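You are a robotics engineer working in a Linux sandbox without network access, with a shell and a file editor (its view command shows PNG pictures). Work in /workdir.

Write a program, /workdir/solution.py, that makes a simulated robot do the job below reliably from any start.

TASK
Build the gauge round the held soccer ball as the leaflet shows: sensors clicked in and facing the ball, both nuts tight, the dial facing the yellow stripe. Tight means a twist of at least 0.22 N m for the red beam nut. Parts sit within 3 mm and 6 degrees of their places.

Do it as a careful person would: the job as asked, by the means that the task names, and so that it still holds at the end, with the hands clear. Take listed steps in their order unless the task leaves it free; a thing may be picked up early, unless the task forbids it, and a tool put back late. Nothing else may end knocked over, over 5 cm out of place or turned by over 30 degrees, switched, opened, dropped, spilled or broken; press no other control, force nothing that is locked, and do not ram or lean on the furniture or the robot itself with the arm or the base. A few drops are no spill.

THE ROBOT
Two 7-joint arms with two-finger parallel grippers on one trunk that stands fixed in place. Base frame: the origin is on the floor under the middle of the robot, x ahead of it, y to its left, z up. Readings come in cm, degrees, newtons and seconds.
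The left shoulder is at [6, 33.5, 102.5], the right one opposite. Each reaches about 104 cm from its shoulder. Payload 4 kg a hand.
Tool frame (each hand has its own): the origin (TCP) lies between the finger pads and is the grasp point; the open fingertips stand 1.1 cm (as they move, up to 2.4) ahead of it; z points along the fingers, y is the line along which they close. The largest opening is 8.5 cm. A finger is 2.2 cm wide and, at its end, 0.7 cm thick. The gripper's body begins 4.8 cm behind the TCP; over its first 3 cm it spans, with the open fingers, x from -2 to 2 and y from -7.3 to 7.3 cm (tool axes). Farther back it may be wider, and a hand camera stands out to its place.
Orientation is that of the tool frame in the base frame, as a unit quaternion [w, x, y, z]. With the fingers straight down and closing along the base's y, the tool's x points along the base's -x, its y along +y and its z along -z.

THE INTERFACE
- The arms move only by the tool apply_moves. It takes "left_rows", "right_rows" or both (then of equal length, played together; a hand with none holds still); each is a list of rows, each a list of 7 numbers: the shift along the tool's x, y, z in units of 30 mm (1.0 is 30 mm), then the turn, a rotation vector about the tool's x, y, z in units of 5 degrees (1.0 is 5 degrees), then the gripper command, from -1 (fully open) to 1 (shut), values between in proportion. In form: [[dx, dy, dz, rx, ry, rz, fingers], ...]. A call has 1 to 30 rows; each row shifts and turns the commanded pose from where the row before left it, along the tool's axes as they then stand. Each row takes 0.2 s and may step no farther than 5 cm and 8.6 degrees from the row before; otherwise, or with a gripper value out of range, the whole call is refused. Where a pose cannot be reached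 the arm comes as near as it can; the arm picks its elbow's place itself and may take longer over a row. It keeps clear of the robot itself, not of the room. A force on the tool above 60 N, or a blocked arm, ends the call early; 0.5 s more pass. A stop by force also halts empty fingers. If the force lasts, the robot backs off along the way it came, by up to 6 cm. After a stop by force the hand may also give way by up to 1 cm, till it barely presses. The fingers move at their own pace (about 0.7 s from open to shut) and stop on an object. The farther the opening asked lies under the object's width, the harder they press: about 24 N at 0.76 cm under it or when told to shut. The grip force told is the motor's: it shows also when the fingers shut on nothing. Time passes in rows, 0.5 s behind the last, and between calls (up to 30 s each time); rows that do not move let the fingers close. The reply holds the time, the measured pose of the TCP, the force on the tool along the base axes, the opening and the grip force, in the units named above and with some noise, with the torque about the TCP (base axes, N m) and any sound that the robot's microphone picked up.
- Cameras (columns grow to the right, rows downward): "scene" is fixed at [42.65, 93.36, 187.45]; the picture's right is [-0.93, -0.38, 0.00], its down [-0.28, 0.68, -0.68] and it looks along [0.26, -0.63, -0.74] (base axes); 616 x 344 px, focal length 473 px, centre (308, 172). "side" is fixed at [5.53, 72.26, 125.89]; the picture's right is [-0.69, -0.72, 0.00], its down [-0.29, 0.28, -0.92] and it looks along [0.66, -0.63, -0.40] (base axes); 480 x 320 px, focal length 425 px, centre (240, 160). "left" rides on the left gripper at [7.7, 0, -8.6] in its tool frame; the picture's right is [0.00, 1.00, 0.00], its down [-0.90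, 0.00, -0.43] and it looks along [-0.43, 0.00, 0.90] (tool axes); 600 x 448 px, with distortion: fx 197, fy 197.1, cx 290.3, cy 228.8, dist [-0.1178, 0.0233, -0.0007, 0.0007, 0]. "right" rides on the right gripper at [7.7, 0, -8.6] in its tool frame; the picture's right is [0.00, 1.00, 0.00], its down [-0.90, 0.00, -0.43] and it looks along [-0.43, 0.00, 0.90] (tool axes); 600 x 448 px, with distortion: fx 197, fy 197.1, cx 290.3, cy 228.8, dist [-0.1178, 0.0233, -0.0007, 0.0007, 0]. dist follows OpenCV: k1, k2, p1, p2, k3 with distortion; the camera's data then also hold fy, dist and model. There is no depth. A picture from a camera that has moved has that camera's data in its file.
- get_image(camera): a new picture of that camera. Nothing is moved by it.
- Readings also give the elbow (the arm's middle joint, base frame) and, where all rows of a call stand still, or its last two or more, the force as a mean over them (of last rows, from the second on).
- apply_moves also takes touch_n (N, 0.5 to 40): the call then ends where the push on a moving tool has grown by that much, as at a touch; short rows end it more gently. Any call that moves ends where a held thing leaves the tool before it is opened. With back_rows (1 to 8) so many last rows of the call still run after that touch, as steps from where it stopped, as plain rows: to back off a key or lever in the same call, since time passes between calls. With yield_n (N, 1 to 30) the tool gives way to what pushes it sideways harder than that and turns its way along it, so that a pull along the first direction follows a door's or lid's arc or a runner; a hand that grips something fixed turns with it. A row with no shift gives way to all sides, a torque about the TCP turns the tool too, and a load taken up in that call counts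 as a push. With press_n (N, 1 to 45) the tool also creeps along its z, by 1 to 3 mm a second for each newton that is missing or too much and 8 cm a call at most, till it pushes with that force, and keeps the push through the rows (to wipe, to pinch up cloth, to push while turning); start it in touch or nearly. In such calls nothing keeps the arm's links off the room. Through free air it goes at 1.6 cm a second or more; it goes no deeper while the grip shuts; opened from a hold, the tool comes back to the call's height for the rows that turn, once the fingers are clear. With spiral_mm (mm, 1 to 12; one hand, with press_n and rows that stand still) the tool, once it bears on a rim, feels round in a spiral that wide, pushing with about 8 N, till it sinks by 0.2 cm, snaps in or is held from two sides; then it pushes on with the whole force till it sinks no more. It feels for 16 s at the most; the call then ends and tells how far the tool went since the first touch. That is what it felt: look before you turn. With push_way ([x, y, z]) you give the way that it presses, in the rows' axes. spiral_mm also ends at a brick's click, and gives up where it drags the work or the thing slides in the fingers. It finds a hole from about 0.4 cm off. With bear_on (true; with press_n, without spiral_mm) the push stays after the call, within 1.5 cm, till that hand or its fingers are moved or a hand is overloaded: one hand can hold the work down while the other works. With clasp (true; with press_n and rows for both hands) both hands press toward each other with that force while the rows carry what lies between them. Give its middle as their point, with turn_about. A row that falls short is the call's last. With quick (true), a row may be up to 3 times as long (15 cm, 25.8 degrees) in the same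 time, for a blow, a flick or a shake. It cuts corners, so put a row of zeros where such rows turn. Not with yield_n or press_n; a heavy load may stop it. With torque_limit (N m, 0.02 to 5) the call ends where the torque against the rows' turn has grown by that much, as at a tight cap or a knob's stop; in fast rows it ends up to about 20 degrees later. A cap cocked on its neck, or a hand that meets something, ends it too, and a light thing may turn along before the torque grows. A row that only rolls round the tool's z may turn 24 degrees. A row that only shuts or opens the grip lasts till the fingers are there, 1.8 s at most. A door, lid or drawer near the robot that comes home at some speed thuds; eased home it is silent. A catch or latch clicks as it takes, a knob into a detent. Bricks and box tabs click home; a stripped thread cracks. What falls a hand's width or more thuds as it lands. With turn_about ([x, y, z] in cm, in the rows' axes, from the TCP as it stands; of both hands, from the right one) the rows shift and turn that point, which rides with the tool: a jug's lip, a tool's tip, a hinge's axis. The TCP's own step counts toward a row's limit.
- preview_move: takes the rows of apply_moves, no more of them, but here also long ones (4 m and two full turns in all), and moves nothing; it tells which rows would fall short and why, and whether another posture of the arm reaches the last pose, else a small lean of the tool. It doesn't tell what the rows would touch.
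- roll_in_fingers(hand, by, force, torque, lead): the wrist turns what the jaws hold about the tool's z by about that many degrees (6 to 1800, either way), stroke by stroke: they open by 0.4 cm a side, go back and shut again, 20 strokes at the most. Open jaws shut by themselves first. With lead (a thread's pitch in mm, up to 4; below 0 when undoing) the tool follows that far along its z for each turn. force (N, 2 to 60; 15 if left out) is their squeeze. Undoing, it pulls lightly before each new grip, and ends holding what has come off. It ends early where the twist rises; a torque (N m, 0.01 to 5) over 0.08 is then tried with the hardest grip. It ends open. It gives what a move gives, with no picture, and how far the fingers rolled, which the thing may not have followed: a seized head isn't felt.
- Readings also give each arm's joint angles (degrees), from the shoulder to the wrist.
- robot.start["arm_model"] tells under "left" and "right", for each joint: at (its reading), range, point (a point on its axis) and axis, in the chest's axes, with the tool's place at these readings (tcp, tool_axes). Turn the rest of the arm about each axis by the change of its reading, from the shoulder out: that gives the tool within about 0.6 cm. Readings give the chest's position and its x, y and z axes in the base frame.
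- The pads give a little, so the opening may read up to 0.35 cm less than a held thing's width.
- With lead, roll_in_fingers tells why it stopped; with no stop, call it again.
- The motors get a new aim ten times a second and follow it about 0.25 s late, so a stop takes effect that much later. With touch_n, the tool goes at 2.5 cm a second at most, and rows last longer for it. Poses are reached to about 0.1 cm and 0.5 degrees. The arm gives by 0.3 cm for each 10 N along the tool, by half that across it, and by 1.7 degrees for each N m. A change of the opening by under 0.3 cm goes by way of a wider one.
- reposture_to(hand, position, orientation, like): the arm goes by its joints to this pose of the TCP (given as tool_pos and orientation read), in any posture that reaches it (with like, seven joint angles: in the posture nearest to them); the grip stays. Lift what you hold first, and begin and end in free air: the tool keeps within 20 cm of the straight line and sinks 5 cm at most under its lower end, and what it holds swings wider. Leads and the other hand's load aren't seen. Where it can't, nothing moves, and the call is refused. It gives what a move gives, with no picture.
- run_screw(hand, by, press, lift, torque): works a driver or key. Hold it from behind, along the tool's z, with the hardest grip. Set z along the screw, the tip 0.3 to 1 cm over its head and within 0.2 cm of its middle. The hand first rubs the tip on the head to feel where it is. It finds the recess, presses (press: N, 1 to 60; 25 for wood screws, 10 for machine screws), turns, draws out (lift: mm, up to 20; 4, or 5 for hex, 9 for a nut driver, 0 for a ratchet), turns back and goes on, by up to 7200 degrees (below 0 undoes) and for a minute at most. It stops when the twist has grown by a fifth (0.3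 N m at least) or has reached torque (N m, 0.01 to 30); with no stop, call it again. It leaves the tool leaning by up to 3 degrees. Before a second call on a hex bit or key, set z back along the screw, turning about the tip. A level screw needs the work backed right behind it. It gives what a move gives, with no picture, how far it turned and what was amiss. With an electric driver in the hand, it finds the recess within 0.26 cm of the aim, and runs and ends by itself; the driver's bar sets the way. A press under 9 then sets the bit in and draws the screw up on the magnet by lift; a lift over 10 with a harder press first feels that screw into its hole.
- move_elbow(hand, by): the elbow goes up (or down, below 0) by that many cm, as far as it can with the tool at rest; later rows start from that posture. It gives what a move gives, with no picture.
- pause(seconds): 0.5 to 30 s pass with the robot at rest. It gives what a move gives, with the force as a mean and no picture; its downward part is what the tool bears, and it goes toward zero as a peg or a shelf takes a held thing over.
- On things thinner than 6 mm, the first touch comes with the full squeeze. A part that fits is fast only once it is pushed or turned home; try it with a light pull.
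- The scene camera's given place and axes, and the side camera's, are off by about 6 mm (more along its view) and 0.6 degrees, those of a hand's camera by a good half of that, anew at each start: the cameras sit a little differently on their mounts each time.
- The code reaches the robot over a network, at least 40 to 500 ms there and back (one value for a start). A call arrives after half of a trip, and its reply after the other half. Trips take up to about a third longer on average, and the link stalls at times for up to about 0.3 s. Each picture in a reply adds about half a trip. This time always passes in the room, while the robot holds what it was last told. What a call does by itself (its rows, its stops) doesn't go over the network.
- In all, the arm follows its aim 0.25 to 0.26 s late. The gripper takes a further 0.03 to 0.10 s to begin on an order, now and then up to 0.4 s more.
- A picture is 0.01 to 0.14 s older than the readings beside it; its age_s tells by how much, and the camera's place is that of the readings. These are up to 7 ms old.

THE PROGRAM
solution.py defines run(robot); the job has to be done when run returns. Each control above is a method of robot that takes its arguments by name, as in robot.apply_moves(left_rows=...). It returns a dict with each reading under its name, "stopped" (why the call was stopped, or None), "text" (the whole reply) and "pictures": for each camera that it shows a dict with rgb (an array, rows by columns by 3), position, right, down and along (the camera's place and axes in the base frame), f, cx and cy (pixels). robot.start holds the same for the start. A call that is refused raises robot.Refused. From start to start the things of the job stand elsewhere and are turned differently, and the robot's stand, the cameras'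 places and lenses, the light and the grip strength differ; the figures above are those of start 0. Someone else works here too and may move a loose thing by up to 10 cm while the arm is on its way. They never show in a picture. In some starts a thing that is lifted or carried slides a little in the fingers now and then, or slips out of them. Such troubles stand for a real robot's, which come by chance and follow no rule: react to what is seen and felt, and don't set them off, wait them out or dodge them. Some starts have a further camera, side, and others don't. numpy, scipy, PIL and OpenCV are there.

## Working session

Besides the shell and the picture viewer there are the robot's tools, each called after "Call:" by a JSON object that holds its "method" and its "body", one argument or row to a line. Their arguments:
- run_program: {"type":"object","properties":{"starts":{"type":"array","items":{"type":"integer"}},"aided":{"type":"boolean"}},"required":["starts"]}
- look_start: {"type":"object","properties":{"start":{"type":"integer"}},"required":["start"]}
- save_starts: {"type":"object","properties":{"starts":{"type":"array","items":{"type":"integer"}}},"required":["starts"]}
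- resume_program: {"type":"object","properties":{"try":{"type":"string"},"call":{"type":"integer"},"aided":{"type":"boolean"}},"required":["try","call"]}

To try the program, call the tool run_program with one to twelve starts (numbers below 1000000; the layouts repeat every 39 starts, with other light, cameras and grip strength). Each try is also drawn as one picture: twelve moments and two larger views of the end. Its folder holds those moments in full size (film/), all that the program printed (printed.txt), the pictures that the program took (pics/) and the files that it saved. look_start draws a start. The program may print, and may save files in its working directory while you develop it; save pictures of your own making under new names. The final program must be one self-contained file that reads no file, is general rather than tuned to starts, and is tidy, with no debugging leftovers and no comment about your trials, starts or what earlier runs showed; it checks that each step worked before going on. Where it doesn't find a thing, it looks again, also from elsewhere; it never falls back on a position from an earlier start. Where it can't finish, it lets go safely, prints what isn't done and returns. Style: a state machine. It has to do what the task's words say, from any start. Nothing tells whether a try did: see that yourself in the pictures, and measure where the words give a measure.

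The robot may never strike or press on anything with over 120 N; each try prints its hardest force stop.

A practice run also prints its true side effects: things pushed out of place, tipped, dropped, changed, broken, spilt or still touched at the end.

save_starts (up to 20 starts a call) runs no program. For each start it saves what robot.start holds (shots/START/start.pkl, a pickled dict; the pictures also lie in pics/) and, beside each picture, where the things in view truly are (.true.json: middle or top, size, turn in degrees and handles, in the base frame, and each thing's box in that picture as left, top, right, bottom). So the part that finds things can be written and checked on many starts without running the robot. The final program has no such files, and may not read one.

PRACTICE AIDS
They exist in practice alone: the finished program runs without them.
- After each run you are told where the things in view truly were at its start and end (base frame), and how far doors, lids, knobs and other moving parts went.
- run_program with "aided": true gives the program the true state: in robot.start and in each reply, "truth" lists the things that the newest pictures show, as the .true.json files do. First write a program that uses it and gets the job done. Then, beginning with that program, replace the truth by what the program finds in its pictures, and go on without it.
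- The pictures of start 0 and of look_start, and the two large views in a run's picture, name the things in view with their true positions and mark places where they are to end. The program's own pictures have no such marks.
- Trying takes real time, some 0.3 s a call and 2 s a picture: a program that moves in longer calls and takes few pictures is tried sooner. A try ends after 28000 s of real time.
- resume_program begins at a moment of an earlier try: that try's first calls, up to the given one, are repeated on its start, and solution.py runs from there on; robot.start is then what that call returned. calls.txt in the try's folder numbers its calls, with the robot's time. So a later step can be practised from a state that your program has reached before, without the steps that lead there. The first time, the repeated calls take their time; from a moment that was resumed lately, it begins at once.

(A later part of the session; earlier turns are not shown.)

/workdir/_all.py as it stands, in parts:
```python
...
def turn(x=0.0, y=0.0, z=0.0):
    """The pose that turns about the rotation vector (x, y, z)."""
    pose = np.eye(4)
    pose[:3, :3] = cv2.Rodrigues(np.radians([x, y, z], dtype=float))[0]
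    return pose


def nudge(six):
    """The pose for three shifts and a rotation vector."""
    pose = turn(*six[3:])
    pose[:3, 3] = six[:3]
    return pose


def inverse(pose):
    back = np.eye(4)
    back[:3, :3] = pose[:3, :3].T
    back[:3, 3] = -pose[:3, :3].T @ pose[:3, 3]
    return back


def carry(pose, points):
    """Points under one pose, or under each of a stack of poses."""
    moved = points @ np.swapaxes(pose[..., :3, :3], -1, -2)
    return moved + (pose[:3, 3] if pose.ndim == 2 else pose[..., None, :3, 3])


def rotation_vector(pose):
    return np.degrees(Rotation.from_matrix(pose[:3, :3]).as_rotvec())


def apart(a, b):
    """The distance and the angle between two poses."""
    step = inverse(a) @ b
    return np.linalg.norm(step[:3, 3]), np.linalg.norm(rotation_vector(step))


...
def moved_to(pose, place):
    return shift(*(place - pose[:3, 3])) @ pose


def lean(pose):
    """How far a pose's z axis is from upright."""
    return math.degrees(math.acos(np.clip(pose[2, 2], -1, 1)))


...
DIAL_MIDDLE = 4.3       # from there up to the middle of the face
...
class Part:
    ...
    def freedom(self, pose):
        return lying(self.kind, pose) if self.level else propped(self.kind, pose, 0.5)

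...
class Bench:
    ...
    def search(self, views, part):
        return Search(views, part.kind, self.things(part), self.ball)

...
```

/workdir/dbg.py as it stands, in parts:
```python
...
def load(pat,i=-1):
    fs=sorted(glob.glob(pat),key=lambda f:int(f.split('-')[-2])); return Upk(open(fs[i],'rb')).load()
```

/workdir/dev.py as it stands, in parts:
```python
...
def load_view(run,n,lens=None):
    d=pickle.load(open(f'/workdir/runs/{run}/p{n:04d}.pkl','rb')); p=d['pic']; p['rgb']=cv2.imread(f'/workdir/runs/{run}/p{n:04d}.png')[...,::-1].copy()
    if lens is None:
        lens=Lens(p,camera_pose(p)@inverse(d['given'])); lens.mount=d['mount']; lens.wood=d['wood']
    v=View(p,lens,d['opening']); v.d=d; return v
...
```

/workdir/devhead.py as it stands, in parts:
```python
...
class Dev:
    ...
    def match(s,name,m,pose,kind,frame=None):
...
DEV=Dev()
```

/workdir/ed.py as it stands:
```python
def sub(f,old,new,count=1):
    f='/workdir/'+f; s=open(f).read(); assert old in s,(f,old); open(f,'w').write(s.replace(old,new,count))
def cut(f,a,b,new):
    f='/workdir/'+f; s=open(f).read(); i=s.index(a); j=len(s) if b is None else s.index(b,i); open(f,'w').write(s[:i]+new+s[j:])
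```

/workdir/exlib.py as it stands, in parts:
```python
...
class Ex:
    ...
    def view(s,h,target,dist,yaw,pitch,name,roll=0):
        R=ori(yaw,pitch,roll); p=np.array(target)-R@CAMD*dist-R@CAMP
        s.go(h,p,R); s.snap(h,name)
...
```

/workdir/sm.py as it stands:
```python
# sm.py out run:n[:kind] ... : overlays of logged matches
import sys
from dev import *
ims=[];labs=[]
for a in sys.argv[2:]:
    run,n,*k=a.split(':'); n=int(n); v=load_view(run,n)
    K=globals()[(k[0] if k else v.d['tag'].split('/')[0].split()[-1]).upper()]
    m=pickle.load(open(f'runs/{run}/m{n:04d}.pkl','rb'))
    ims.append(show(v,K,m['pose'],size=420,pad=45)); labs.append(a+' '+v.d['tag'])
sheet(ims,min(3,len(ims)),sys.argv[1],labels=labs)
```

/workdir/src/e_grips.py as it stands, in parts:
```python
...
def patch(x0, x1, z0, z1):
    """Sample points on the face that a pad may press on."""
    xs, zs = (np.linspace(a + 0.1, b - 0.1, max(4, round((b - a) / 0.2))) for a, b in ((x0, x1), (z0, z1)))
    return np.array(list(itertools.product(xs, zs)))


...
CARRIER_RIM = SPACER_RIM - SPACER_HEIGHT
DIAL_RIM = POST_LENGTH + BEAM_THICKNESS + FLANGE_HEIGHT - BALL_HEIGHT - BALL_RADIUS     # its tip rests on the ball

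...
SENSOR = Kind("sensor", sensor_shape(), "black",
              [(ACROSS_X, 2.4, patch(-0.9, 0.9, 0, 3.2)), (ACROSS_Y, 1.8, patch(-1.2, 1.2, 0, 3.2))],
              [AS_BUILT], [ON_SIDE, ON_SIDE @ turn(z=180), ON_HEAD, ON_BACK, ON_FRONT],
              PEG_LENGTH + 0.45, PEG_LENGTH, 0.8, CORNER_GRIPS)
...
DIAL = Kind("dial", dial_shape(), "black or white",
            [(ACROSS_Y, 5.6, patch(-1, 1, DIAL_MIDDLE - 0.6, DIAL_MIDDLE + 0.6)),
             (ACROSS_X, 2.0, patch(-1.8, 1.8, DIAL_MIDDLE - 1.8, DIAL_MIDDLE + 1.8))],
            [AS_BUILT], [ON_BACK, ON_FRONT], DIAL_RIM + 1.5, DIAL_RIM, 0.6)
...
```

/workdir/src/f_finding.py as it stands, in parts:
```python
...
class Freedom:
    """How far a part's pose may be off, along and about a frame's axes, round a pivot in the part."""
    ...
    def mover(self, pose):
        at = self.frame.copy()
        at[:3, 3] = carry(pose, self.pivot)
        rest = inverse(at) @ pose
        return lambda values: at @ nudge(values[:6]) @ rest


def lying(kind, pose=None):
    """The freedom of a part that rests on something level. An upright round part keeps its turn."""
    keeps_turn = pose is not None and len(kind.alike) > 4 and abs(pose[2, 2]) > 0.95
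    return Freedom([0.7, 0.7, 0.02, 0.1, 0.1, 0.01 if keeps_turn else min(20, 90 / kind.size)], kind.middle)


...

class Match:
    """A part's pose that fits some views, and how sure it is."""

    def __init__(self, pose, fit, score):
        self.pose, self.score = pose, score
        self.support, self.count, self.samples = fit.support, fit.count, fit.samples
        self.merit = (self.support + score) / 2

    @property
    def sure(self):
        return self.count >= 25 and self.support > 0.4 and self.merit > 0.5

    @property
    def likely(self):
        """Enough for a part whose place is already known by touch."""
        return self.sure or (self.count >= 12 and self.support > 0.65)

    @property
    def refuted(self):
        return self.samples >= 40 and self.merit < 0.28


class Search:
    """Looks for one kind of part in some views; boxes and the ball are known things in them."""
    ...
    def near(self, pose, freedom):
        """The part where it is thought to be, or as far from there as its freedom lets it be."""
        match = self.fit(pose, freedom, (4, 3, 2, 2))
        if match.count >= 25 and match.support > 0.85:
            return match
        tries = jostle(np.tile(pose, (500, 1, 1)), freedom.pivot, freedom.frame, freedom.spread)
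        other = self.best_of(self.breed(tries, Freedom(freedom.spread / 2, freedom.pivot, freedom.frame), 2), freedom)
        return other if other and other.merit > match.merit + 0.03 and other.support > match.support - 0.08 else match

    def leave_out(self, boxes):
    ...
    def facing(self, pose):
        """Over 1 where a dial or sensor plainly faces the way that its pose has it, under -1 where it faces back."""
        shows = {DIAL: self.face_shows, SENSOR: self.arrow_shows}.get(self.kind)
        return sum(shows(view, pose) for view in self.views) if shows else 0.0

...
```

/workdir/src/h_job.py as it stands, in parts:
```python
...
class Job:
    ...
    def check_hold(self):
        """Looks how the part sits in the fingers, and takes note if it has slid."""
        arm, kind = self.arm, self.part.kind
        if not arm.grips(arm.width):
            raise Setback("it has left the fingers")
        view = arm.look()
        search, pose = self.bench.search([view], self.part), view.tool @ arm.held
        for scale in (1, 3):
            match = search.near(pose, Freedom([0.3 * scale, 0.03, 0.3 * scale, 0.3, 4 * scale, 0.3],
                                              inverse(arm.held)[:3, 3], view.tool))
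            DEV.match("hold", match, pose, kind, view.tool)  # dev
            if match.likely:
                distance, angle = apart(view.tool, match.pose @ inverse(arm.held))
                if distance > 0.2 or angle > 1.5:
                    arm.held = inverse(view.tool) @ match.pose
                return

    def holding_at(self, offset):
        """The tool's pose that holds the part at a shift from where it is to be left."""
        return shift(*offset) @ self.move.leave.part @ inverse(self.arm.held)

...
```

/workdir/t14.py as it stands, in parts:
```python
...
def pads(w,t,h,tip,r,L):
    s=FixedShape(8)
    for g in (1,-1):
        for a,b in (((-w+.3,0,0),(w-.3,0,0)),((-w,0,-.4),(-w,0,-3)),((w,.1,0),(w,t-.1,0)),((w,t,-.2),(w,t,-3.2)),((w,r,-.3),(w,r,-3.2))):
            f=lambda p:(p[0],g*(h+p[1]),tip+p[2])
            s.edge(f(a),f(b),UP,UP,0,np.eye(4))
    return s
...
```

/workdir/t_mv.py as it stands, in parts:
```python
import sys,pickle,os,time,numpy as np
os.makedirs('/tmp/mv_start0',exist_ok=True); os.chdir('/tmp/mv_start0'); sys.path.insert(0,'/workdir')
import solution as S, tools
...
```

```bash
cd /workdir; export OPENBLAS_NUM_THREADS=1; mkdir -p /tmp/mvsol; cp solution.py /tmp/mvsol/; sed -i "s|sys.path.insert(0,'/workdir')|sys.path.insert(0,'/workdir'); sys.path.insert(0,'/tmp/mvsol')|" t_mv.py; (timeout 1500 python3 t_mv.py POST 1 40 > /tmp/mv3.txt 2>&1; timeout 1500 python3 t_mv.py BEAM 1 40 > /tmp/mv4.txt 2>&1; timeout 900 python3 t_mv.py NUT 1 30 > /tmp/mv5.txt 2>&1; timeout 900 python3 t_mv.py BUSH 1 30 > /tmp/mv6.txt 2>&1 ) > /dev/null 2>&1 &
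n=$(grep -n "== dial/plan" runs/020_start15/log.txt | tail -1 | cut -d: -f1); tail -n +$n runs/020_start15/log.txt | grep -v "strain\|preview\|posture off" | cut -c1-190 | head -32; grep -h "match hold" runs/020_start*/log.txt | awk '{print}' | cut -c1-150 | sed 's/match hold//' | head -0; for s in 8 9 12 14; do awk '/== dial\/plan/{f=1} f' runs/020_start$s/log.txt | grep "^plan\|match\|^height" | cut -c1-170; echo; done
```

```text
== dial/plan n 592 cpu 211 mem 318
SETBACK there is no way to take it to its place
== dial/give_up n 592 cpu 214 mem 318
== dial/finish n 592 cpu 214 mem 318
  #594 t1507.5 l apply13  p[ 42.12  38.05 108.06] F[-0.1, 0.5, -0.2] T[0.0, -0.01, 0.02] w8.46/0.1 J[71, -27, 54, 115, 33, 59, -27]  
plan True 0 right 4.01 0.06 p[ 55.6 -48.7  83.4] yaw-10 pitch30 camup 7.40 -> p[ 71.2  -9.8 109.8] yaw-0 pitch30 camup 7.40
  match approach [-0.08  0.08  0.  ][0.  0.  1.7] sup 0.74 n 59 sc 0.36 ERR [-0.13  0.03  0.11] tilt 1/0
  match alone [-0.01  0.02 -0.  ][ 0.  -0.  -0.2] sup 0.53 n 42 sc 0.43 ERR [-0.14  0.05  0.11] tilt 1/0
  match between [-0.02  0.02 -0.  ][ 0.   0.  -0.8] sup 0.64 n 103 sc 0.43 ERR [-0.15  0.05  0.11] tilt 1/0
  match hold [-0.02  0.01  0.09][-0.1  1.   0.1] sup 0.79 n 53 sc 0.32 ERR [-0.07  0.01 -0.11] tilt 1/1 prior [-0.15  0.02 -0.03]
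height 0.05
  match inspect [ 0.    0.13 -0.32][ 0.4  0.7 -0.9] sup 0.89 n 71 sc 0.30 ERR [-0.1   0.16 -0.34] tilt 0/1

plan True 0 right 4.01 0.05 p[ 55.9 -50.   83.4] yaw-9 pitch30 camup 7.40 -> p[ 71.3  -9.9 109.9] yaw-0 pitch30 camup 7.40
  match approach [-0.02  0.02  0.  ][ 0.   0.  -1.9] sup 0.76 n 61 sc 0.38 ERR [-0.04 -0.18  0.1 ] tilt 1/0
  match alone [-0.01 -0.06  0.  ][ 0.  -0.   2.3] sup 0.69 n 55 sc 0.43 ERR [-0.05 -0.24  0.11] tilt 1/0
  match between [-0.01 -0.04  0.  ][0.  0.  2.2] sup 0.69 n 110 sc 0.47 ERR [-0.05 -0.22  0.1 ] tilt 1/0
  match hold [-0.15  0.    0.01][-0.   0.5  0. ] sup 0.70 n 47 sc 0.30 ERR [-0.08 -0.23  0.04] tilt 2/0 prior [ 0.02 -0.23  0.12]
height 0.03
  match inspect [ 0.07  0.16 -0.35][ 0.7 -2.2 -0.2] sup 0.84 n 67 sc 0.40 ERR [ 0.25 -0.03 -0.32] tilt 0/2

plan True 0 right 3.92 0.00 p[ 57.5 -51.2  83.4] yaw-0 pitch30 camup 7.40 -> p[ 71.4  -9.9 109.9] yaw-0 pitch30 camup 7.40
  match approach [0.01 0.02 0.  ][ 0.   0.  -1.7] sup 0.71 n 57 sc 0.32 ERR [ 0.01 -0.23  0.11] tilt 1/0
  match alone [0.   0.03 0.  ][ 0.  -0.   3.6] sup 0.79 n 63 sc 0.41 ERR [ 0.01 -0.2   0.11] tilt 1/0
  match between [-0.01  0.02 -0.  ][0.  0.  3.2] sup 0.71 n 114 sc 0.41 ERR [-0.   -0.21  0.11] tilt 1/0
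  match hold [-0.17  0.01  0.14][-0.   0.4  0. ] sup 0.61 n 46 sc 0.25 ERR [ 0.04 -0.26 -0.14] tilt 2/0 prior [ 0.1  -0.25  0.06]
  match hold [-0.93  0.02  0.81][ 0.4 -1.6 -0.3] sup 0.56 n 40 sc 0.40 ERR [-0.39 -0.25 -1.12] tilt 2/2 prior [ 0.1  -0.25  0.06]
height 0.02
  match inspect [-0.04  0.09 -0.28][ 0.5  1.  -0.6] sup 0.90 n 72 sc 0.27 ERR [-0.01 -0.   -0.28] tilt 0/1

plan True 0 right 4.04 0.10 p[ 56.2 -54.9  83.2] yaw2 pitch40 camup 7.40 -> p[ 71.3  -9.9 109.7] yaw-0 pitch40 camup 7.40
  match approach [ 0.01  0.   -0.  ][0.  0.  0.8] sup 0.79 n 104 sc 0.53 ERR [ 0.02 -0.13  0.12] tilt 1/0
  match alone [-0.02  0.01 -0.  ][0.  0.  0.2] sup 0.76 n 55 sc 0.44 ERR [-0.   -0.12  0.12] tilt 1/0
  match between [-0.02  0.   -0.  ][ 0.  -0.   0.3] sup 0.80 n 163 sc 0.56 ERR [ 0.   -0.13  0.12] tilt 1/0
  match hold [-0.6   0.05  1.08][-0.2 11.7  0. ] sup 0.54 n 34 sc 0.51 ERR [ 0.76 -0.27 -0.9 ] tilt 3/11 prior [-0.   -0.22  0.15]
  match hold [-0.02  0.    0.07][-0.  -0.3  0. ] sup 0.51 n 32 sc 0.45 ERR [ 0.8  -0.22 -1.  ] tilt 3/11 prior [ 0.79 -0.22 -0.94]
  match hold [-0.23  0.01  0.32][0.  0.4 0. ] sup 0.56 n 37 sc 0.44 ERR [ 0.84 -0.23 -1.32] tilt 3/12 prior [ 0.79 -0.22 -0.94]
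  match hold [-0.01  0.    0.04][-0.  -0.1  0. ] sup 0.51 n 32 sc 0.40 ERR [ 0.62 -0.23 -1.05] tilt 12/0 prior [ 0.62 -0.22 -1.01]
  match hold [-0.28  0.    0.32][-0.   1.1  0. ] sup 0.52 n 34 sc 0.43 ERR [ 0.59 -0.22 -1.41] tilt 12/1 prior [ 0.62 -0.22 -1.01]
height 1.14
height 0.13
  match inspect [-0.61 -0.02 -0.01][ 0.3  0.  -0. ] sup 0.53 n 42 sc 0.09 ERR [-32.17  -0.29  32.  ] tilt 90/0
```

```bash
cd /workdir; export OPENBLAS_NUM_THREADS=1; for s in 8 9 12 14 15; do awk '/== dial\/plan/{f=1} f' runs/020_start$s/log.txt | grep -B1 "match \(approach\|alone\|hold\|inspect\)" | grep -o "#[0-9]* picture" | tr -d '#a-z\n'; echo; done; n=$(grep -n "== dial/bring" runs/020_start15/log.txt | tail -1 | cut -d: -f1); tail -n +$((n-14)) runs/020_start15/log.txt | grep -v "strain\|preview\|posture off" | cut -c1-230 | head -24
```

```text
597 599 603 610 
574 576 580 587 
514 516 520 527 
489 491 495 497 500 508 
539 550 552 
plan True 0 right 4.06 0.02 p[ 57.6 -54.3  83.3] yaw-6 pitch30 camup 7.40 -> p[ 71.2  -9.7 109.9] yaw-0 pitch30 camup 7.40
== dial/approach n 546 cpu 162 mem 318
  #547 t1392.7 r apply1  p[ 63.73 -56.68  97.22] F[-0.06, -0.09, 0.09] T[-0.02, 0.0, 0.0] w7.41/0.0 J[-45, 37, -25, 78, -2, 49, 44]  
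  #549 t1395.0 r apply4  p[ 53.68 -53.77  90.17] F[0.0, 0.0, -0.2] T[0.0, 0.01, 0.03] w7.41/0.0 J[-47, 26, -21, 115, -9, 13, 32]  
  #550 picture right
  match approach [0.   0.02 0.  ][ 0.  -0.   0.3] sup 0.76 n 61 sc 0.36 ERR [-0.17  0.1   0.06] tilt 1/0
== dial/pick n 550 cpu 162 mem 318
  #551 t1400.0 r apply6 {'touch_n': 6} p[ 57.69 -54.23  83.27] F[0.8, 0.0, 0.9] T[0.04, 0.03, 0.01] w7.41/0.0 J[-41, 37, -18, 112, -8, 5, 31]  
  #552 picture right
  match alone [-0.   -0.01 -0.  ][ 0. -0.  1.] sup 0.57 n 46 sc 0.42 ERR [-0.18  0.08  0.06] tilt 1/0
  match between [-0.   -0.01  0.  ][ 0.  -0.   0.3] sup 0.62 n 100 sc 0.45 ERR [-0.18  0.09  0.06] tilt 1/0
  #553 t1402.6 r apply1  p[ 57.64 -54.18  83.29] F[-0.26, 0.22, 0.17] T[-0.02, -0.03, -0.01] w5.63/35.9 J[-41, 37, -18, 112, -8, 5, 31]  
== dial/bring n 553 cpu 162 mem 318
  #554 t1409.1 r apply28  p[ 71.21  -9.74 115.86] F[-0.7, 0.5, -1.6] T[0.01, 0.08, -0.02] w0.62/34.4 J[25, 35, 1, 45, 11, 73, -25]  
== dial/put n 554 cpu 162 mem 318
SETBACK it has left the fingers
== dial/recover n 554 cpu 162 mem 318
  #555 t1410.3 r apply1  p[ 71.22  -9.73 115.92] F[-0.19, 0.12, -0.23] T[-0.01, 0.01, 0.0] w1.6/0.0 J[26, 35, 1, 45, 12, 73, -25]  heard: thud
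== dial/look_round n 555 cpu 163 mem 318
  #556 t1412.0 r apply1  p[ 71.22  -9.73 115.88] F[-0.01, 0.01, 0.06] T[-0.01, -0.01, -0.02] w8.5/0.1 J[26, 35, 1, 45, 12, 73, -25]  heard: thud, thud
  #558 t1414.2 r apply4  p[ 59.71 -14.81 119.19] F[0.3, -0.5, 0.5] T[-0.01, 0.02, 0.0] w8.5/0.1 J[23, 21, 0, 58, 9, 81, -23]  
  #559 picture right
  #561 t1417.0 r apply4  p[ 59.67 -27.66 117.28] F[0.3, 0.1, -0.3] T[0.0, -0.04, -0.01] w8.5/0.0 J[8, 15, 1, 69, 2, 74, -6]  
  #562 picture right
```

```bash
cd /workdir; export OPENBLAS_NUM_THREADS=1; python3 sm.py o1.png 020_start8:597 020_start8:599 020_start8:603 020_start12:520 020_start14:495 020_start15:539 020_start8:610 020_start9:587 020_start15:552; cat src/c_vision.py | sed -n 135,246p
```

```text
        u, v = pixels[..., 0], pixels[..., 1]
        return pixels, (depth > 1) & (u > 5) & (v > 5) & (u < self.size[0] - 6) & (v < self.size[1] - 6)


# --------------------------------------------------------------------------- fitting edges

def visible_edges(shape, eye):
    """Which edge samples show from the eye, given in the shape's own axes."""
    toward = unit(eye - shape.points)
    a, b = (shape.normals_a * toward).sum(1), (shape.normals_b * toward).sum(1)
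    silhouette = a * b < 0
    crease = (shape.kinds != Shape.ROUND) & (np.minimum(a, b) > 0.2)
    shown = np.flatnonzero(silhouette | crease)
    own = Solids(shape.boxes)
    touching = (own.distances(shape.points[shown]) < 0.03).sum(0)
    return shown[~own.hide(shape.points[shown], eye, -0.04) & ((touching < 2) | silhouette[shown])]


def nearest_edges(image, pixels, normals, reach):
    """Along each normal, the offset to the most telling edge within reach, and its contrast."""
    offsets = np.arange(-reach - 1.5, reach + 1.6, 0.5)
    line = pixels[:, None] + offsets[None, :, None] * normals[:, None]
    side = (normals[:, ::-1] * [-1.2, 1.2])[:, None]
    profile = sum(read_pixels(image, line + k * side) for k in (-1, 0, 1)) / 3
    slope = np.linalg.norm(profile[:, 4:] - profile[:, :-4], axis=2)
    left, middle, right = slope[:, :-2], slope[:, 1:-1], slope[:, 2:]
    places = offsets[3:-3]
    merit = np.sqrt(middle) * ((middle >= left) & (middle > right)) * np.exp(-0.5 * (places / (0.8 * reach)) ** 2)
    best = merit.argmax(1)
    rows = np.arange(len(best))
    left, middle, right = left[rows, best], middle[rows, best], right[rows, best]
    fine = 0.25 * (left - right) / np.minimum(left - 2 * middle + right, -1e-6)
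    return places[best] + np.clip(fine, -0.25, 0.25), middle * (merit[rows, best] > 0)


class Sighting:
    """One shape in one view. place(values) gives the shape's pose, mount(values) the camera's."""

    def __init__(self, view, shape, place, blockers=None, ball=None, mount=None):
        self.view, self.shape, self.place = view, shape, place
        self.blockers, self.ball = blockers, ball
        self.mount = mount or (lambda values: view.lens.mount)

    def pixels(self, values, points):
        to_camera = inverse(self.view.tool @ self.mount(values)) @ self.place(values)
        return self.view.lens.project(carry(to_camera, points))[0]

    def pick(self, values):
        pose = self.place(values)
        shown = visible_edges(self.shape, carry(inverse(pose), self.view.camera[:3, 3]))
        return shown[self.view.in_plain_sight(carry(pose, self.shape.points[shown]), self.blockers, self.ball)]

    def measure(self, values, reach):
        shown = self.pick(values)
        self.points = self.shape.points[shown]
        self.found = self.normals = np.zeros((0, 2))
        self.weights = np.zeros(0)
        if len(shown):
            pixels = self.pixels(values, self.points)
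            along = unit(self.pixels(values, self.points + 0.05 * self.shape.tangents[shown]) - pixels)
            self.normals = along[:, ::-1] * [-1, 1]
            offsets, contrast = nearest_edges(self.view.smooth, pixels, self.normals, reach)
            self.found = pixels + offsets[:, None] * self.normals
            self.weights = ramp(contrast, 4, 22)

    def misses(self, values):
        return ((self.pixels(values, self.points) - self.found) * self.normals).sum(1)

    def hits(self, values):
        """Which edge samples lie on an edge of the picture."""
        return (np.abs(self.misses(values)) < 1.0) & (self.weights > 0.15)


class PadSighting(Sighting):
    """The camera's own open fingers in one view."""

    def __init__(self, view, mount):
        super().__init__(view, PADS, lambda values: view.tool, mount=mount)

    def pick(self, values):
        return np.arange(len(PADS.points))


class Fit:
    """Moves values until the sightings' edges lie on the pictures' edges.

    spread tells how far each value may be from zero. Afterwards, count is how many of the edge
    samples in sight lie on an edge, and support is their share.
    """

    def __init__(self, sightings, spread, values=None, reaches=(4, 3, 2, 2)):
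        spread = np.asarray(spread, float)
        values = np.zeros(len(spread)) if values is None else np.array(values, float)

        def misses(at):
            return np.concatenate([sighting.misses(at) for sighting in sightings])

        for reach in reaches:
            for sighting in sightings:
                sighting.measure(values, reach)
            contrast = np.concatenate([sighting.weights for sighting in sightings])
            miss = misses(values)
            slopes = np.array([(misses(values + step) - miss) / 0.01 for step in np.eye(len(values)) * 0.01]).T
            step = np.zeros(len(values))
            for scale in (0.5, 0.35, 0.25, 0.25):
                weights = contrast / (1 + ((miss + slopes @ step) / (scale * reach)) ** 2) ** 2
                normal = slopes.T @ (slopes * weights[:, None]) + np.diag(spread ** -2)
                step = -np.linalg.solve(normal, slopes.T @ (weights * miss) + values / spread ** 2)
            values = values + step
        hits = np.concatenate([sighting.hits(values) for sighting in sightings])
        self.values, self.count, self.samples = values, int(hits.sum()), len(hits)
        self.support = self.count / max(self.samples, 1)
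```

View /workdir/o1.png

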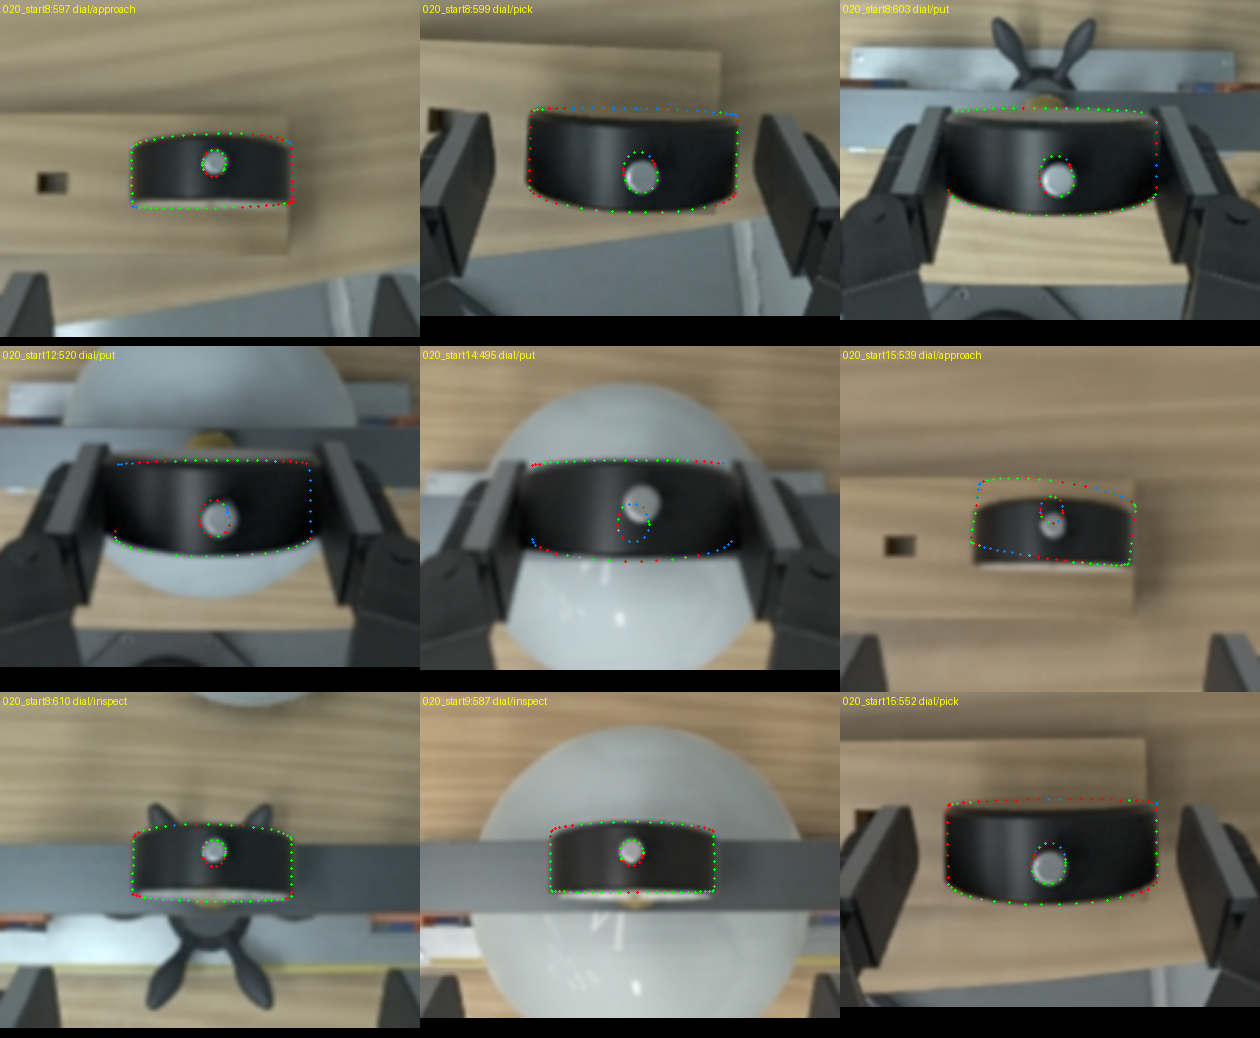

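```bash
cd /workdir; export OPENBLAS_NUM_THREADS=1; cat > t_hold.py <<'E'
import re,glob,sys,numpy as np,collections
R=collections.defaultdict(list)
for f in sorted(sum((glob.glob(f'runs/{r}_*/log.txt') for r in sys.argv[1:]),[])):
    first=False
    for l in open(f):
        if l.startswith('=='): tag=l.split(' n ')[0][3:]; first=first or tag.endswith('bring')
        m=re.match(r'\s+#(\d+)',l)
        if m: n=m[1]
        if 'match hold' in l and 'prior' in l and first:
            first=False
            v=[np.array(x.split(),float) for x in re.findall(r'\[(.*?)\]',l)]; k=tag.split('/')[0].split()[-1]
            sup=float(re.search(r'sup (\S+)',l)[1]); cnt=int(re.search(r' n (\d+)',l)[1]); t=re.search(r'tilt (\d+)/(\d+)',l)
            R[k].append((np.linalg.norm(v[3]),np.linalg.norm(v[2]),sup,cnt,abs(v[1][1]),int(t[1])))
            if np.linalg.norm(v[3])>0.38 or np.linalg.norm(v[2])>0.38 or abs(v[1][1])>3 or int(t[1])>2: print(f[5:-8],n,tag,l[12:].strip())
for k,v in R.items():
    v=np.array(v); print(k,len(v),'prior',np.percentile(v[:,0],[50,90]).round(2),'fit',np.percentile(v[:,1],[50,90]).round(2),'sup',np.percentile(v[:,2],[0,10,50]).round(2),'n',np.percentile(v[:,3],[0,50]))
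E
python3 t_hold.py 017 018 019 020; cat /tmp/mv3.txt | grep -c . ; grep "NOWAY\|False" /tmp/mv[3-6].txt
```

```text
017_start4 45 right post/put [0.   0.   0.18][-0.   0.3 -0.2] sup 0.99 n 75 sc 0.34 ERR [ 0.03 -0.08 -0.42] tilt 0/1 prior [-0.14 -0.08 -0.43]
017_start4 63 left post/put [-0.01 -0.    0.5 ][-0.  -1.1 -0.1] sup 0.99 n 74 sc 0.38 ERR [ 0.02 -0.06 -0.07] tilt 1/1 prior [-0.55 -0.07 -0.04]
017_start5 45 right post/put [ 0.38  0.07 -0.37][  0.1 -10.4   0.8] sup 0.45 n 31 sc 0.30 ERR [-0.24 -0.24  0.42] tilt 0/11 prior [-0.09 -0.15  0.28]
017_start5 67 left post/put [ 0.52  0.07 -0.74][-0.2 -3.3  1.3] sup 0.67 n 53 sc 0.29 ERR [-0.65 -0.33  0.66] tilt 0/3 prior [-0.1  -0.17  0.28]
017_start9 47 right post/put [-0.12 -0.07  0.69][ 0.  -4.2 -1. ] sup 0.31 n 29 sc 0.32 ERR [ 0.79 -0.15 -0.07] tilt 0/4 prior [-0.03 -0.23  0.05]
017_start9 63 left post/put [ 0.    0.   -0.23][-0.  -0.6 -0.1] sup 0.40 n 27 sc 0.20 ERR [-0.2  -0.19  0.5 ] tilt 0/1 prior [-0.   -0.19  0.51]
019_start0 334 left sensor/put [-0.02 -0.01 -0.25][ 0.   0.7 -0. ] sup 0.98 n 65 sc 0.71 ERR [0.03 0.1  0.21] tilt 3/2 prior [ 0.15  0.07 -0.  ]
019_start1 226 right carrier/carry_on [-0.21 -0.01  0.18][ 0.1 -3.8 -0.1] sup 0.85 n 123 sc 0.65 ERR [-0.   -0.06 -0.14] tilt 5/5 prior [ 0.   -0.05  0.27]
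019_start2 134 left spacer/put [-0.01 -0.01  0.24][-0.   0.2 -0. ] sup 0.91 n 105 sc 0.62 ERR [-0.23  0.   -0.2 ] tilt 0/0 prior [-0.44 -0.01 -0.07]
019_start3 61 right post/put [-0.58 -0.    0.  ][0.2 0.7 0.3] sup 0.96 n 68 sc 0.28 ERR [ 0.08  0.09 -0.15] tilt 0/1 prior [0.12 0.1  0.41]
019_start3 83 left post/put [ 0.   -0.   -0.02][ 0.   0.5 -0. ] sup 0.97 n 69 sc 0.00 ERR [0.1  0.08 0.46] tilt 0/0 prior [0.14 0.08 0.44]
019_start3 197 right carrier/carry_on [-0.32 -0.02  0.15][-0.5 -3.4 -0.7] sup 0.84 n 123 sc 0.62 ERR [ 0.09 -0.02 -0.06] tilt 4/4 prior [0.08 0.02 0.42]
019_start4 71 left post/put [-0.42  0.01 -0.01][0.3 0.3 0.3] sup 0.99 n 75 sc 0.34 ERR [-0.14 -0.13 -0.72] tilt 0/0 prior [-0.11 -0.11 -0.31]
019_start5 165 right carrier/carry_on [-0.24 -0.01  0.16][ 0.1 -4.1 -0.1] sup 0.76 n 110 sc 0.62 ERR [-0.02 -0.17  0.06] tilt 5/5 prior [ 0.01 -0.15  0.5 ]
019_start6 826 right nut/put [ 0.08 -0.01 -0.25][-0.1  4.3  0. ] sup 0.85 n 40 sc 0.67 ERR [0.1  0.01 0.26] tilt 1/4 prior [ 0.05 -0.1  -0.03]
020_start10 74 left post/put [-0.21  0.01 -0.01][-0.   1.2  0.1] sup 0.91 n 79 sc 0.33 ERR [-0.03  0.06 -0.41] tilt 0/1 prior [-0.02  0.08 -0.24]
020_start11 49 right post/put [ 0.01 -0.01  0.38][0. 1. 0.] sup 0.99 n 75 sc 0.37 ERR [-0.08 -0.14 -0.18] tilt 0/1 prior [-0.43 -0.15 -0.21]
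020_start11 193 left carrier/put [-0.01 -0.01 -0.11][0.5 5.2 0.1] sup 0.79 n 93 sc 0.56 ERR [-0.09 -0.04 -0.04] tilt 0/5 prior [-0.06 -0.16 -0.04]
020_start11 236 right sensor/put [-0.   -0.    0.04][-0.  -1.5  0.1] sup 1.00 n 112 sc 0.84 ERR [-0.09  0.    0.09] tilt 3/3 prior [-0.02 -0.    0.18]
020_start14 131 right carrier/put [-0.15  0.    0.22][ 0.   3.2 -0.2] sup 0.77 n 117 sc 0.60 ERR [ 0.01  0.07 -0.04] tilt 4/2 prior [-0.02  0.01  0.27]
020_start14 188 left carrier/put [-0.18  0.    0.1 ][ 0.1 -3.1 -0.1] sup 0.90 n 133 sc 0.57 ERR [0.02 0.02 0.02] tilt 4/3 prior [ 0.02 -0.08  0.34]
020_start14 211 right sensor/put [0.08 0.   0.  ][-0.  -1.4  0.1] sup 0.99 n 113 sc 0.82 ERR [ 0.08 -0.06  0.17] tilt 3/2 prior [ 0.09 -0.06  0.18]
020_start14 495 dial/put [-0.6   0.05  1.08][-0.2 11.7  0. ] sup 0.54 n 34 sc 0.51 ERR [ 0.76 -0.27 -0.9 ] tilt 3/11 prior [-0.   -0.22  0.15]
020_start15 92 right spacer/put [-0.68  0.    0.65][ 0.4 12.7 -0.1] sup 0.88 n 92 sc 0.67 ERR [ 0.44  0.14 -0.31] tilt 3/13 prior [-0.24  0.13  0.42]
020_start15 138 left spacer/put [-0.37  0.02  0.26][0.2 2.4 0.1] sup 0.92 n 94 sc 0.53 ERR [-0.13  0.14 -0.05] tilt 2/2 prior [-0.27  0.15  0.37]
020_start15 215 left carrier/put [-0.24  0.    0.18][ 0.   3.4 -0.1] sup 0.82 n 121 sc 0.58 ERR [-0.09 -0.06 -0.  ] tilt 5/3 prior [-0.1   0.01  0.31]
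020_start15 236 left carrier/put [0.02 0.01 0.19][-0.   0.5  0. ] sup 0.87 n 114 sc 0.59 ERR [-0.05  0.22 -0.14] tilt 0/1 prior [-0.03  0.4  -0.08]
020_start15 285 left sensor/put [ 0.16 -0.   -0.16][-0.   1.5  0. ] sup 0.91 n 62 sc 0.59 ERR [-0.14  0.17  0.22] tilt 4/3 prior [-0.26  0.17 -0.05]
020_start15 310 beam/put [ 0.07 -0.    0.01][ 0.1  0.3 -0.1] sup 0.92 n 121 sc 0.48 ERR [-0.01  0.32 -0.  ] tilt 0/0 prior [-0.01  0.38 -0.06]
020_start9 48 right post/put [0.   0.02 0.55][-0.   1.   0.2] sup 0.97 n 69 sc 0.33 ERR [-0.12 -0.22  0.59] tilt 1/1 prior [-0.65 -0.19  0.57]
020_start9 145 right spacer/put [-0.31 -0.01  0.13][0.  2.3 0. ] sup 0.86 n 88 sc 0.49 ERR [-0.1  -0.14  0.02] tilt 3/2 prior [-0.15 -0.15  0.33]
post 42 prior [0.25 0.47] fit [0.24 0.57] sup [0.31 0.85 0.97] n [27.  74.5]
beam 9 prior [0.13 0.32] fit [0.19 0.24] sup [0.91 0.92 0.94] n [119. 126.]
nut 24 prior [0.16 0.26] fit [0.16 0.2 ] sup [0.78 0.93 0.98] n [31. 43.]
spacer 36 prior [0.19 0.37] fit [0.17 0.22] sup [0.85 0.86 0.92] n [58. 99.]
carrier 54 prior [0.17 0.32] fit [0.13 0.21] sup [0.62 0.74 0.82] n [ 77.  116.5]
sensor 17 prior [0.17 0.22] fit [0.2  0.31] sup [0.75 0.9  0.98] n [ 60. 108.]
bush 7 prior [0.17 0.26] fit [0.2  0.27] sup [0.81 0.83 0.87] n [26. 33.]
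dial 5 prior [0.26 0.27] fit [0.25 0.84] sup [0.54 0.57 0.7 ] n [34. 46.]
13
```

```bash
cd /workdir; export OPENBLAS_NUM_THREADS=1; cat > e1.py <<'E'
from ed import *
sub('src/f_finding.py','''        return lambda values: at @ nudge(values[:6]) @ rest
''','''        return lambda values: at @ nudge(values[:6]) @ rest

    def spreads_between(self, pose, other):
        """How far apart two poses are, counted in spreads, by the widest gap."""
        at = moved_to(self.frame, carry(pose, self.pivot))
        step = inverse(at) @ other @ inverse(pose) @ at
        return (np.abs(np.r_[step[:3, 3], rotation_vector(step)]) / (self.spread + [0.1, 0.1, 0.1, 1, 1, 1])).max()
''')
sub('src/f_finding.py','''        return other if other and other.merit > match.merit + 0.03 and other.support > match.support - 0.08 else match
''','''        if other and other.support > match.support - 0.08:
            if other.merit > match.merit + 0.03 + 0.025 * freedom.spreads_between(pose, other.pose) ** 2:
                return other
        return match
''')
sub('src/f_finding.py','''class Match:
''','''def gripped(kind, tool, held, scale=1.0):
    """The freedom of a part that may have slid between the pads. The dial may also roll on them."""
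    aside, roll = (0.1, 2) if kind is DIAL else (0.03, 0.3)
    return Freedom([0.3 * scale, aside, 0.3 * scale, roll, 3 * scale, roll], inverse(held)[:3, 3], tool)


class Match:
''')
cut('src/h_job.py','''        for scale in (1, 3):
            match = search.near(pose, Freedom(''','    def holding_at','''        match = search.near(pose, gripped(kind, view.tool, arm.held))
        DEV.match("hold", match, pose, kind, view.tool)  # dev
        if not match.likely:
            match = search.near(pose, gripped(kind, view.tool, arm.held, 3))
            DEV.match("wide hold", match, pose, kind, view.tool)  # dev
            if match.support < 0.75 or not match.sure:
                return
        distance, angle = apart(view.tool, match.pose @ inverse(arm.held))
        if distance > 0.2 or angle > 1.5:
            arm.held = inverse(view.tool) @ match.pose
        if kind is SENSOR and search.facing(match.pose) < -1:
            arm.held = arm.held @ turn(z=180)

''')
sub('src/e_grips.py','patch(-1, 1, DIAL_MIDDLE - 0.6, DIAL_MIDDLE + 0.6))','patch(-1, 1, DIAL_MIDDLE - 1.6, DIAL_MIDDLE + 0.2))')
sub('src/e_grips.py','     # its tip rests on the ball','     # when its tip reaches the ball')
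E
python3 e1.py; cat > t_hold2.py <<'E'
from dev import *
import re,collections
CENTRE={k:np.array(v,float) for k,v in dict(post=(0,0,15.3),spacer=(0,0,3),carrier=(1.8,0,1.3),beam=(0,0,.8),bush=(0,0,-.2),nut=(0,0,.9),sensor=(0,0,1.1),dial=(0,0,2.3)).items()}
NAMES=dict(post='profile post',spacer='square spacer',carrier='sensor carrier',beam='gauge beam',bush='gauge bush',nut='red beam nut',sensor='distance sensor',dial='dial gauge')
R=collections.defaultdict(list); kinds=sys.argv[1].split(',')
for f in sorted(sum((glob.glob(f'runs/{r}_*/log.txt') for r in sys.argv[2:]),[])):
    first=False; run=f[5:-8]
    for l in open(f):
        if l.startswith('=='): tag=l.split(' n ')[0][3:]; first=first or tag.endswith('bring')
        m=re.match(r'\s+#(\d+)',l)
        if m: n=int(m[1])
        if 'match hold' in l and 'prior' in l and first:
            first=False; k=tag.split('/')[0].split()[-1]; K=globals()[k.upper()]
            if k not in kinds: continue
            v=load_view(run,n); pose=pickle.load(open(f'runs/{run}/m{n:04d}.pkl','rb'))['prior']
            t=v.d['truth']; t=t['things'] if isinstance(t,dict) else t
            c=carry(pose,CENTRE[k]); t=min((x for x in t if x['name']==NAMES[k]),key=lambda x:np.linalg.norm(x['centre']-c))
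            m=Search([v],K,[],np.array([71.8,-9.8,90.1])).near(pose,gripped(K,v.tool,inverse(v.tool)@pose))
            e=carry(m.pose,CENTRE[k])-t['centre']; R[k].append((np.linalg.norm(e),abs(lean(m.pose)-t['tilt']),m.likely))
            if k=='dial' or not m.likely or np.linalg.norm(e)>0.35 or R[k][-1][1]>2.5: print(run,n,k,e.round(2),'prior',(c-t['centre']).round(2),'tilt',t['tilt'],round(lean(m.pose),1),'sup %.2f n %d sc %.2f'%(m.support,m.count,m.score),m.likely)
for k,v in R.items(): print(k,len(v),np.percentile(np.array(v,float)[:,:2],[50,90,100],axis=0).T.round(2).tolist())
E
python3 t_hold2.py dial,spacer,carrier,sensor,bush,nut,post,beam 018 019 020
```

```text
019_start0 610 dial [ 0.11 -0.01 -0.06] prior [ 0.21 -0.01  0.07] tilt 1 0.6 sup 0.90 n 53 sc 0.21 True
019_start3 61 post [0.06 0.08 0.42] prior [0.12 0.1  0.41] tilt 0 0.4 sup 0.97 n 69 sc 0.00 True
019_start3 83 post [0.1  0.08 0.46] prior [0.14 0.08 0.44] tilt 0 0.2 sup 0.97 n 69 sc 0.00 True
019_start4 71 post [-0.14 -0.14 -0.31] prior [-0.11 -0.11 -0.31] tilt 0 0.2 sup 0.99 n 75 sc 0.00 True
019_start6 281 sensor [-0.02 -0.09  0.35] prior [ 0.11 -0.1   0.03] tilt 1 2.1 sup 0.90 n 61 sc 0.73 True
020_start10 74 post [-0.03  0.06 -0.41] prior [-0.02  0.08 -0.24] tilt 0 0.8 sup 0.91 n 79 sc 0.33 True
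020_start11 69 post [-0.2  -0.07  0.29] prior [-0.18 -0.09  0.25] tilt 1 1.0 sup 0.96 n 73 sc 0.00 True
020_start11 193 carrier [-0.1  -0.03 -0.1 ] prior [-0.06 -0.16 -0.04] tilt 0 5.0 sup 0.85 n 99 sc 0.59 True
020_start12 520 dial [ 0.04 -0.25 -0.12] prior [ 0.1  -0.25  0.06] tilt 2 0.9 sup 0.80 n 49 sc 0.22 True
020_start14 495 dial [-0.12 -0.27  0.09] prior [-0.   -0.22  0.15] tilt 3 1.8 sup 0.77 n 50 sc 0.36 True
020_start8 603 dial [-0.07 -0.   -0.16] prior [-0.15  0.02 -0.03] tilt 1 1.2 sup 0.86 n 54 sc 0.29 True
020_start9 48 post [-0.12 -0.22  0.59] prior [-0.65 -0.19  0.57] tilt 1 1.0 sup 0.97 n 69 sc 0.33 True
020_start9 580 dial [-0.08 -0.2   0.03] prior [ 0.02 -0.23  0.12] tilt 2 1.5 sup 0.82 n 55 sc 0.31 True
post 32 [[0.24, 0.41, 0.64], [0.61, 0.84, 1.21]]
spacer 36 [[0.17, 0.23, 0.31], [0.25, 0.63, 2.13]]
carrier 54 [[0.14, 0.21, 0.27], [0.6, 1.08, 4.99]]
sensor 17 [[0.21, 0.32, 0.37], [0.69, 1.39, 1.66]]
beam 8 [[0.18, 0.25, 0.32], [0.27, 0.45, 0.73]]
nut 22 [[0.16, 0.19, 0.24], [0.42, 0.96, 1.67]]
bush 7 [[0.21, 0.26, 0.27], [1.26, 1.71, 1.86]]
dial 5 [[0.22, 0.3, 0.31], [0.45, 1.18, 1.25]]
```

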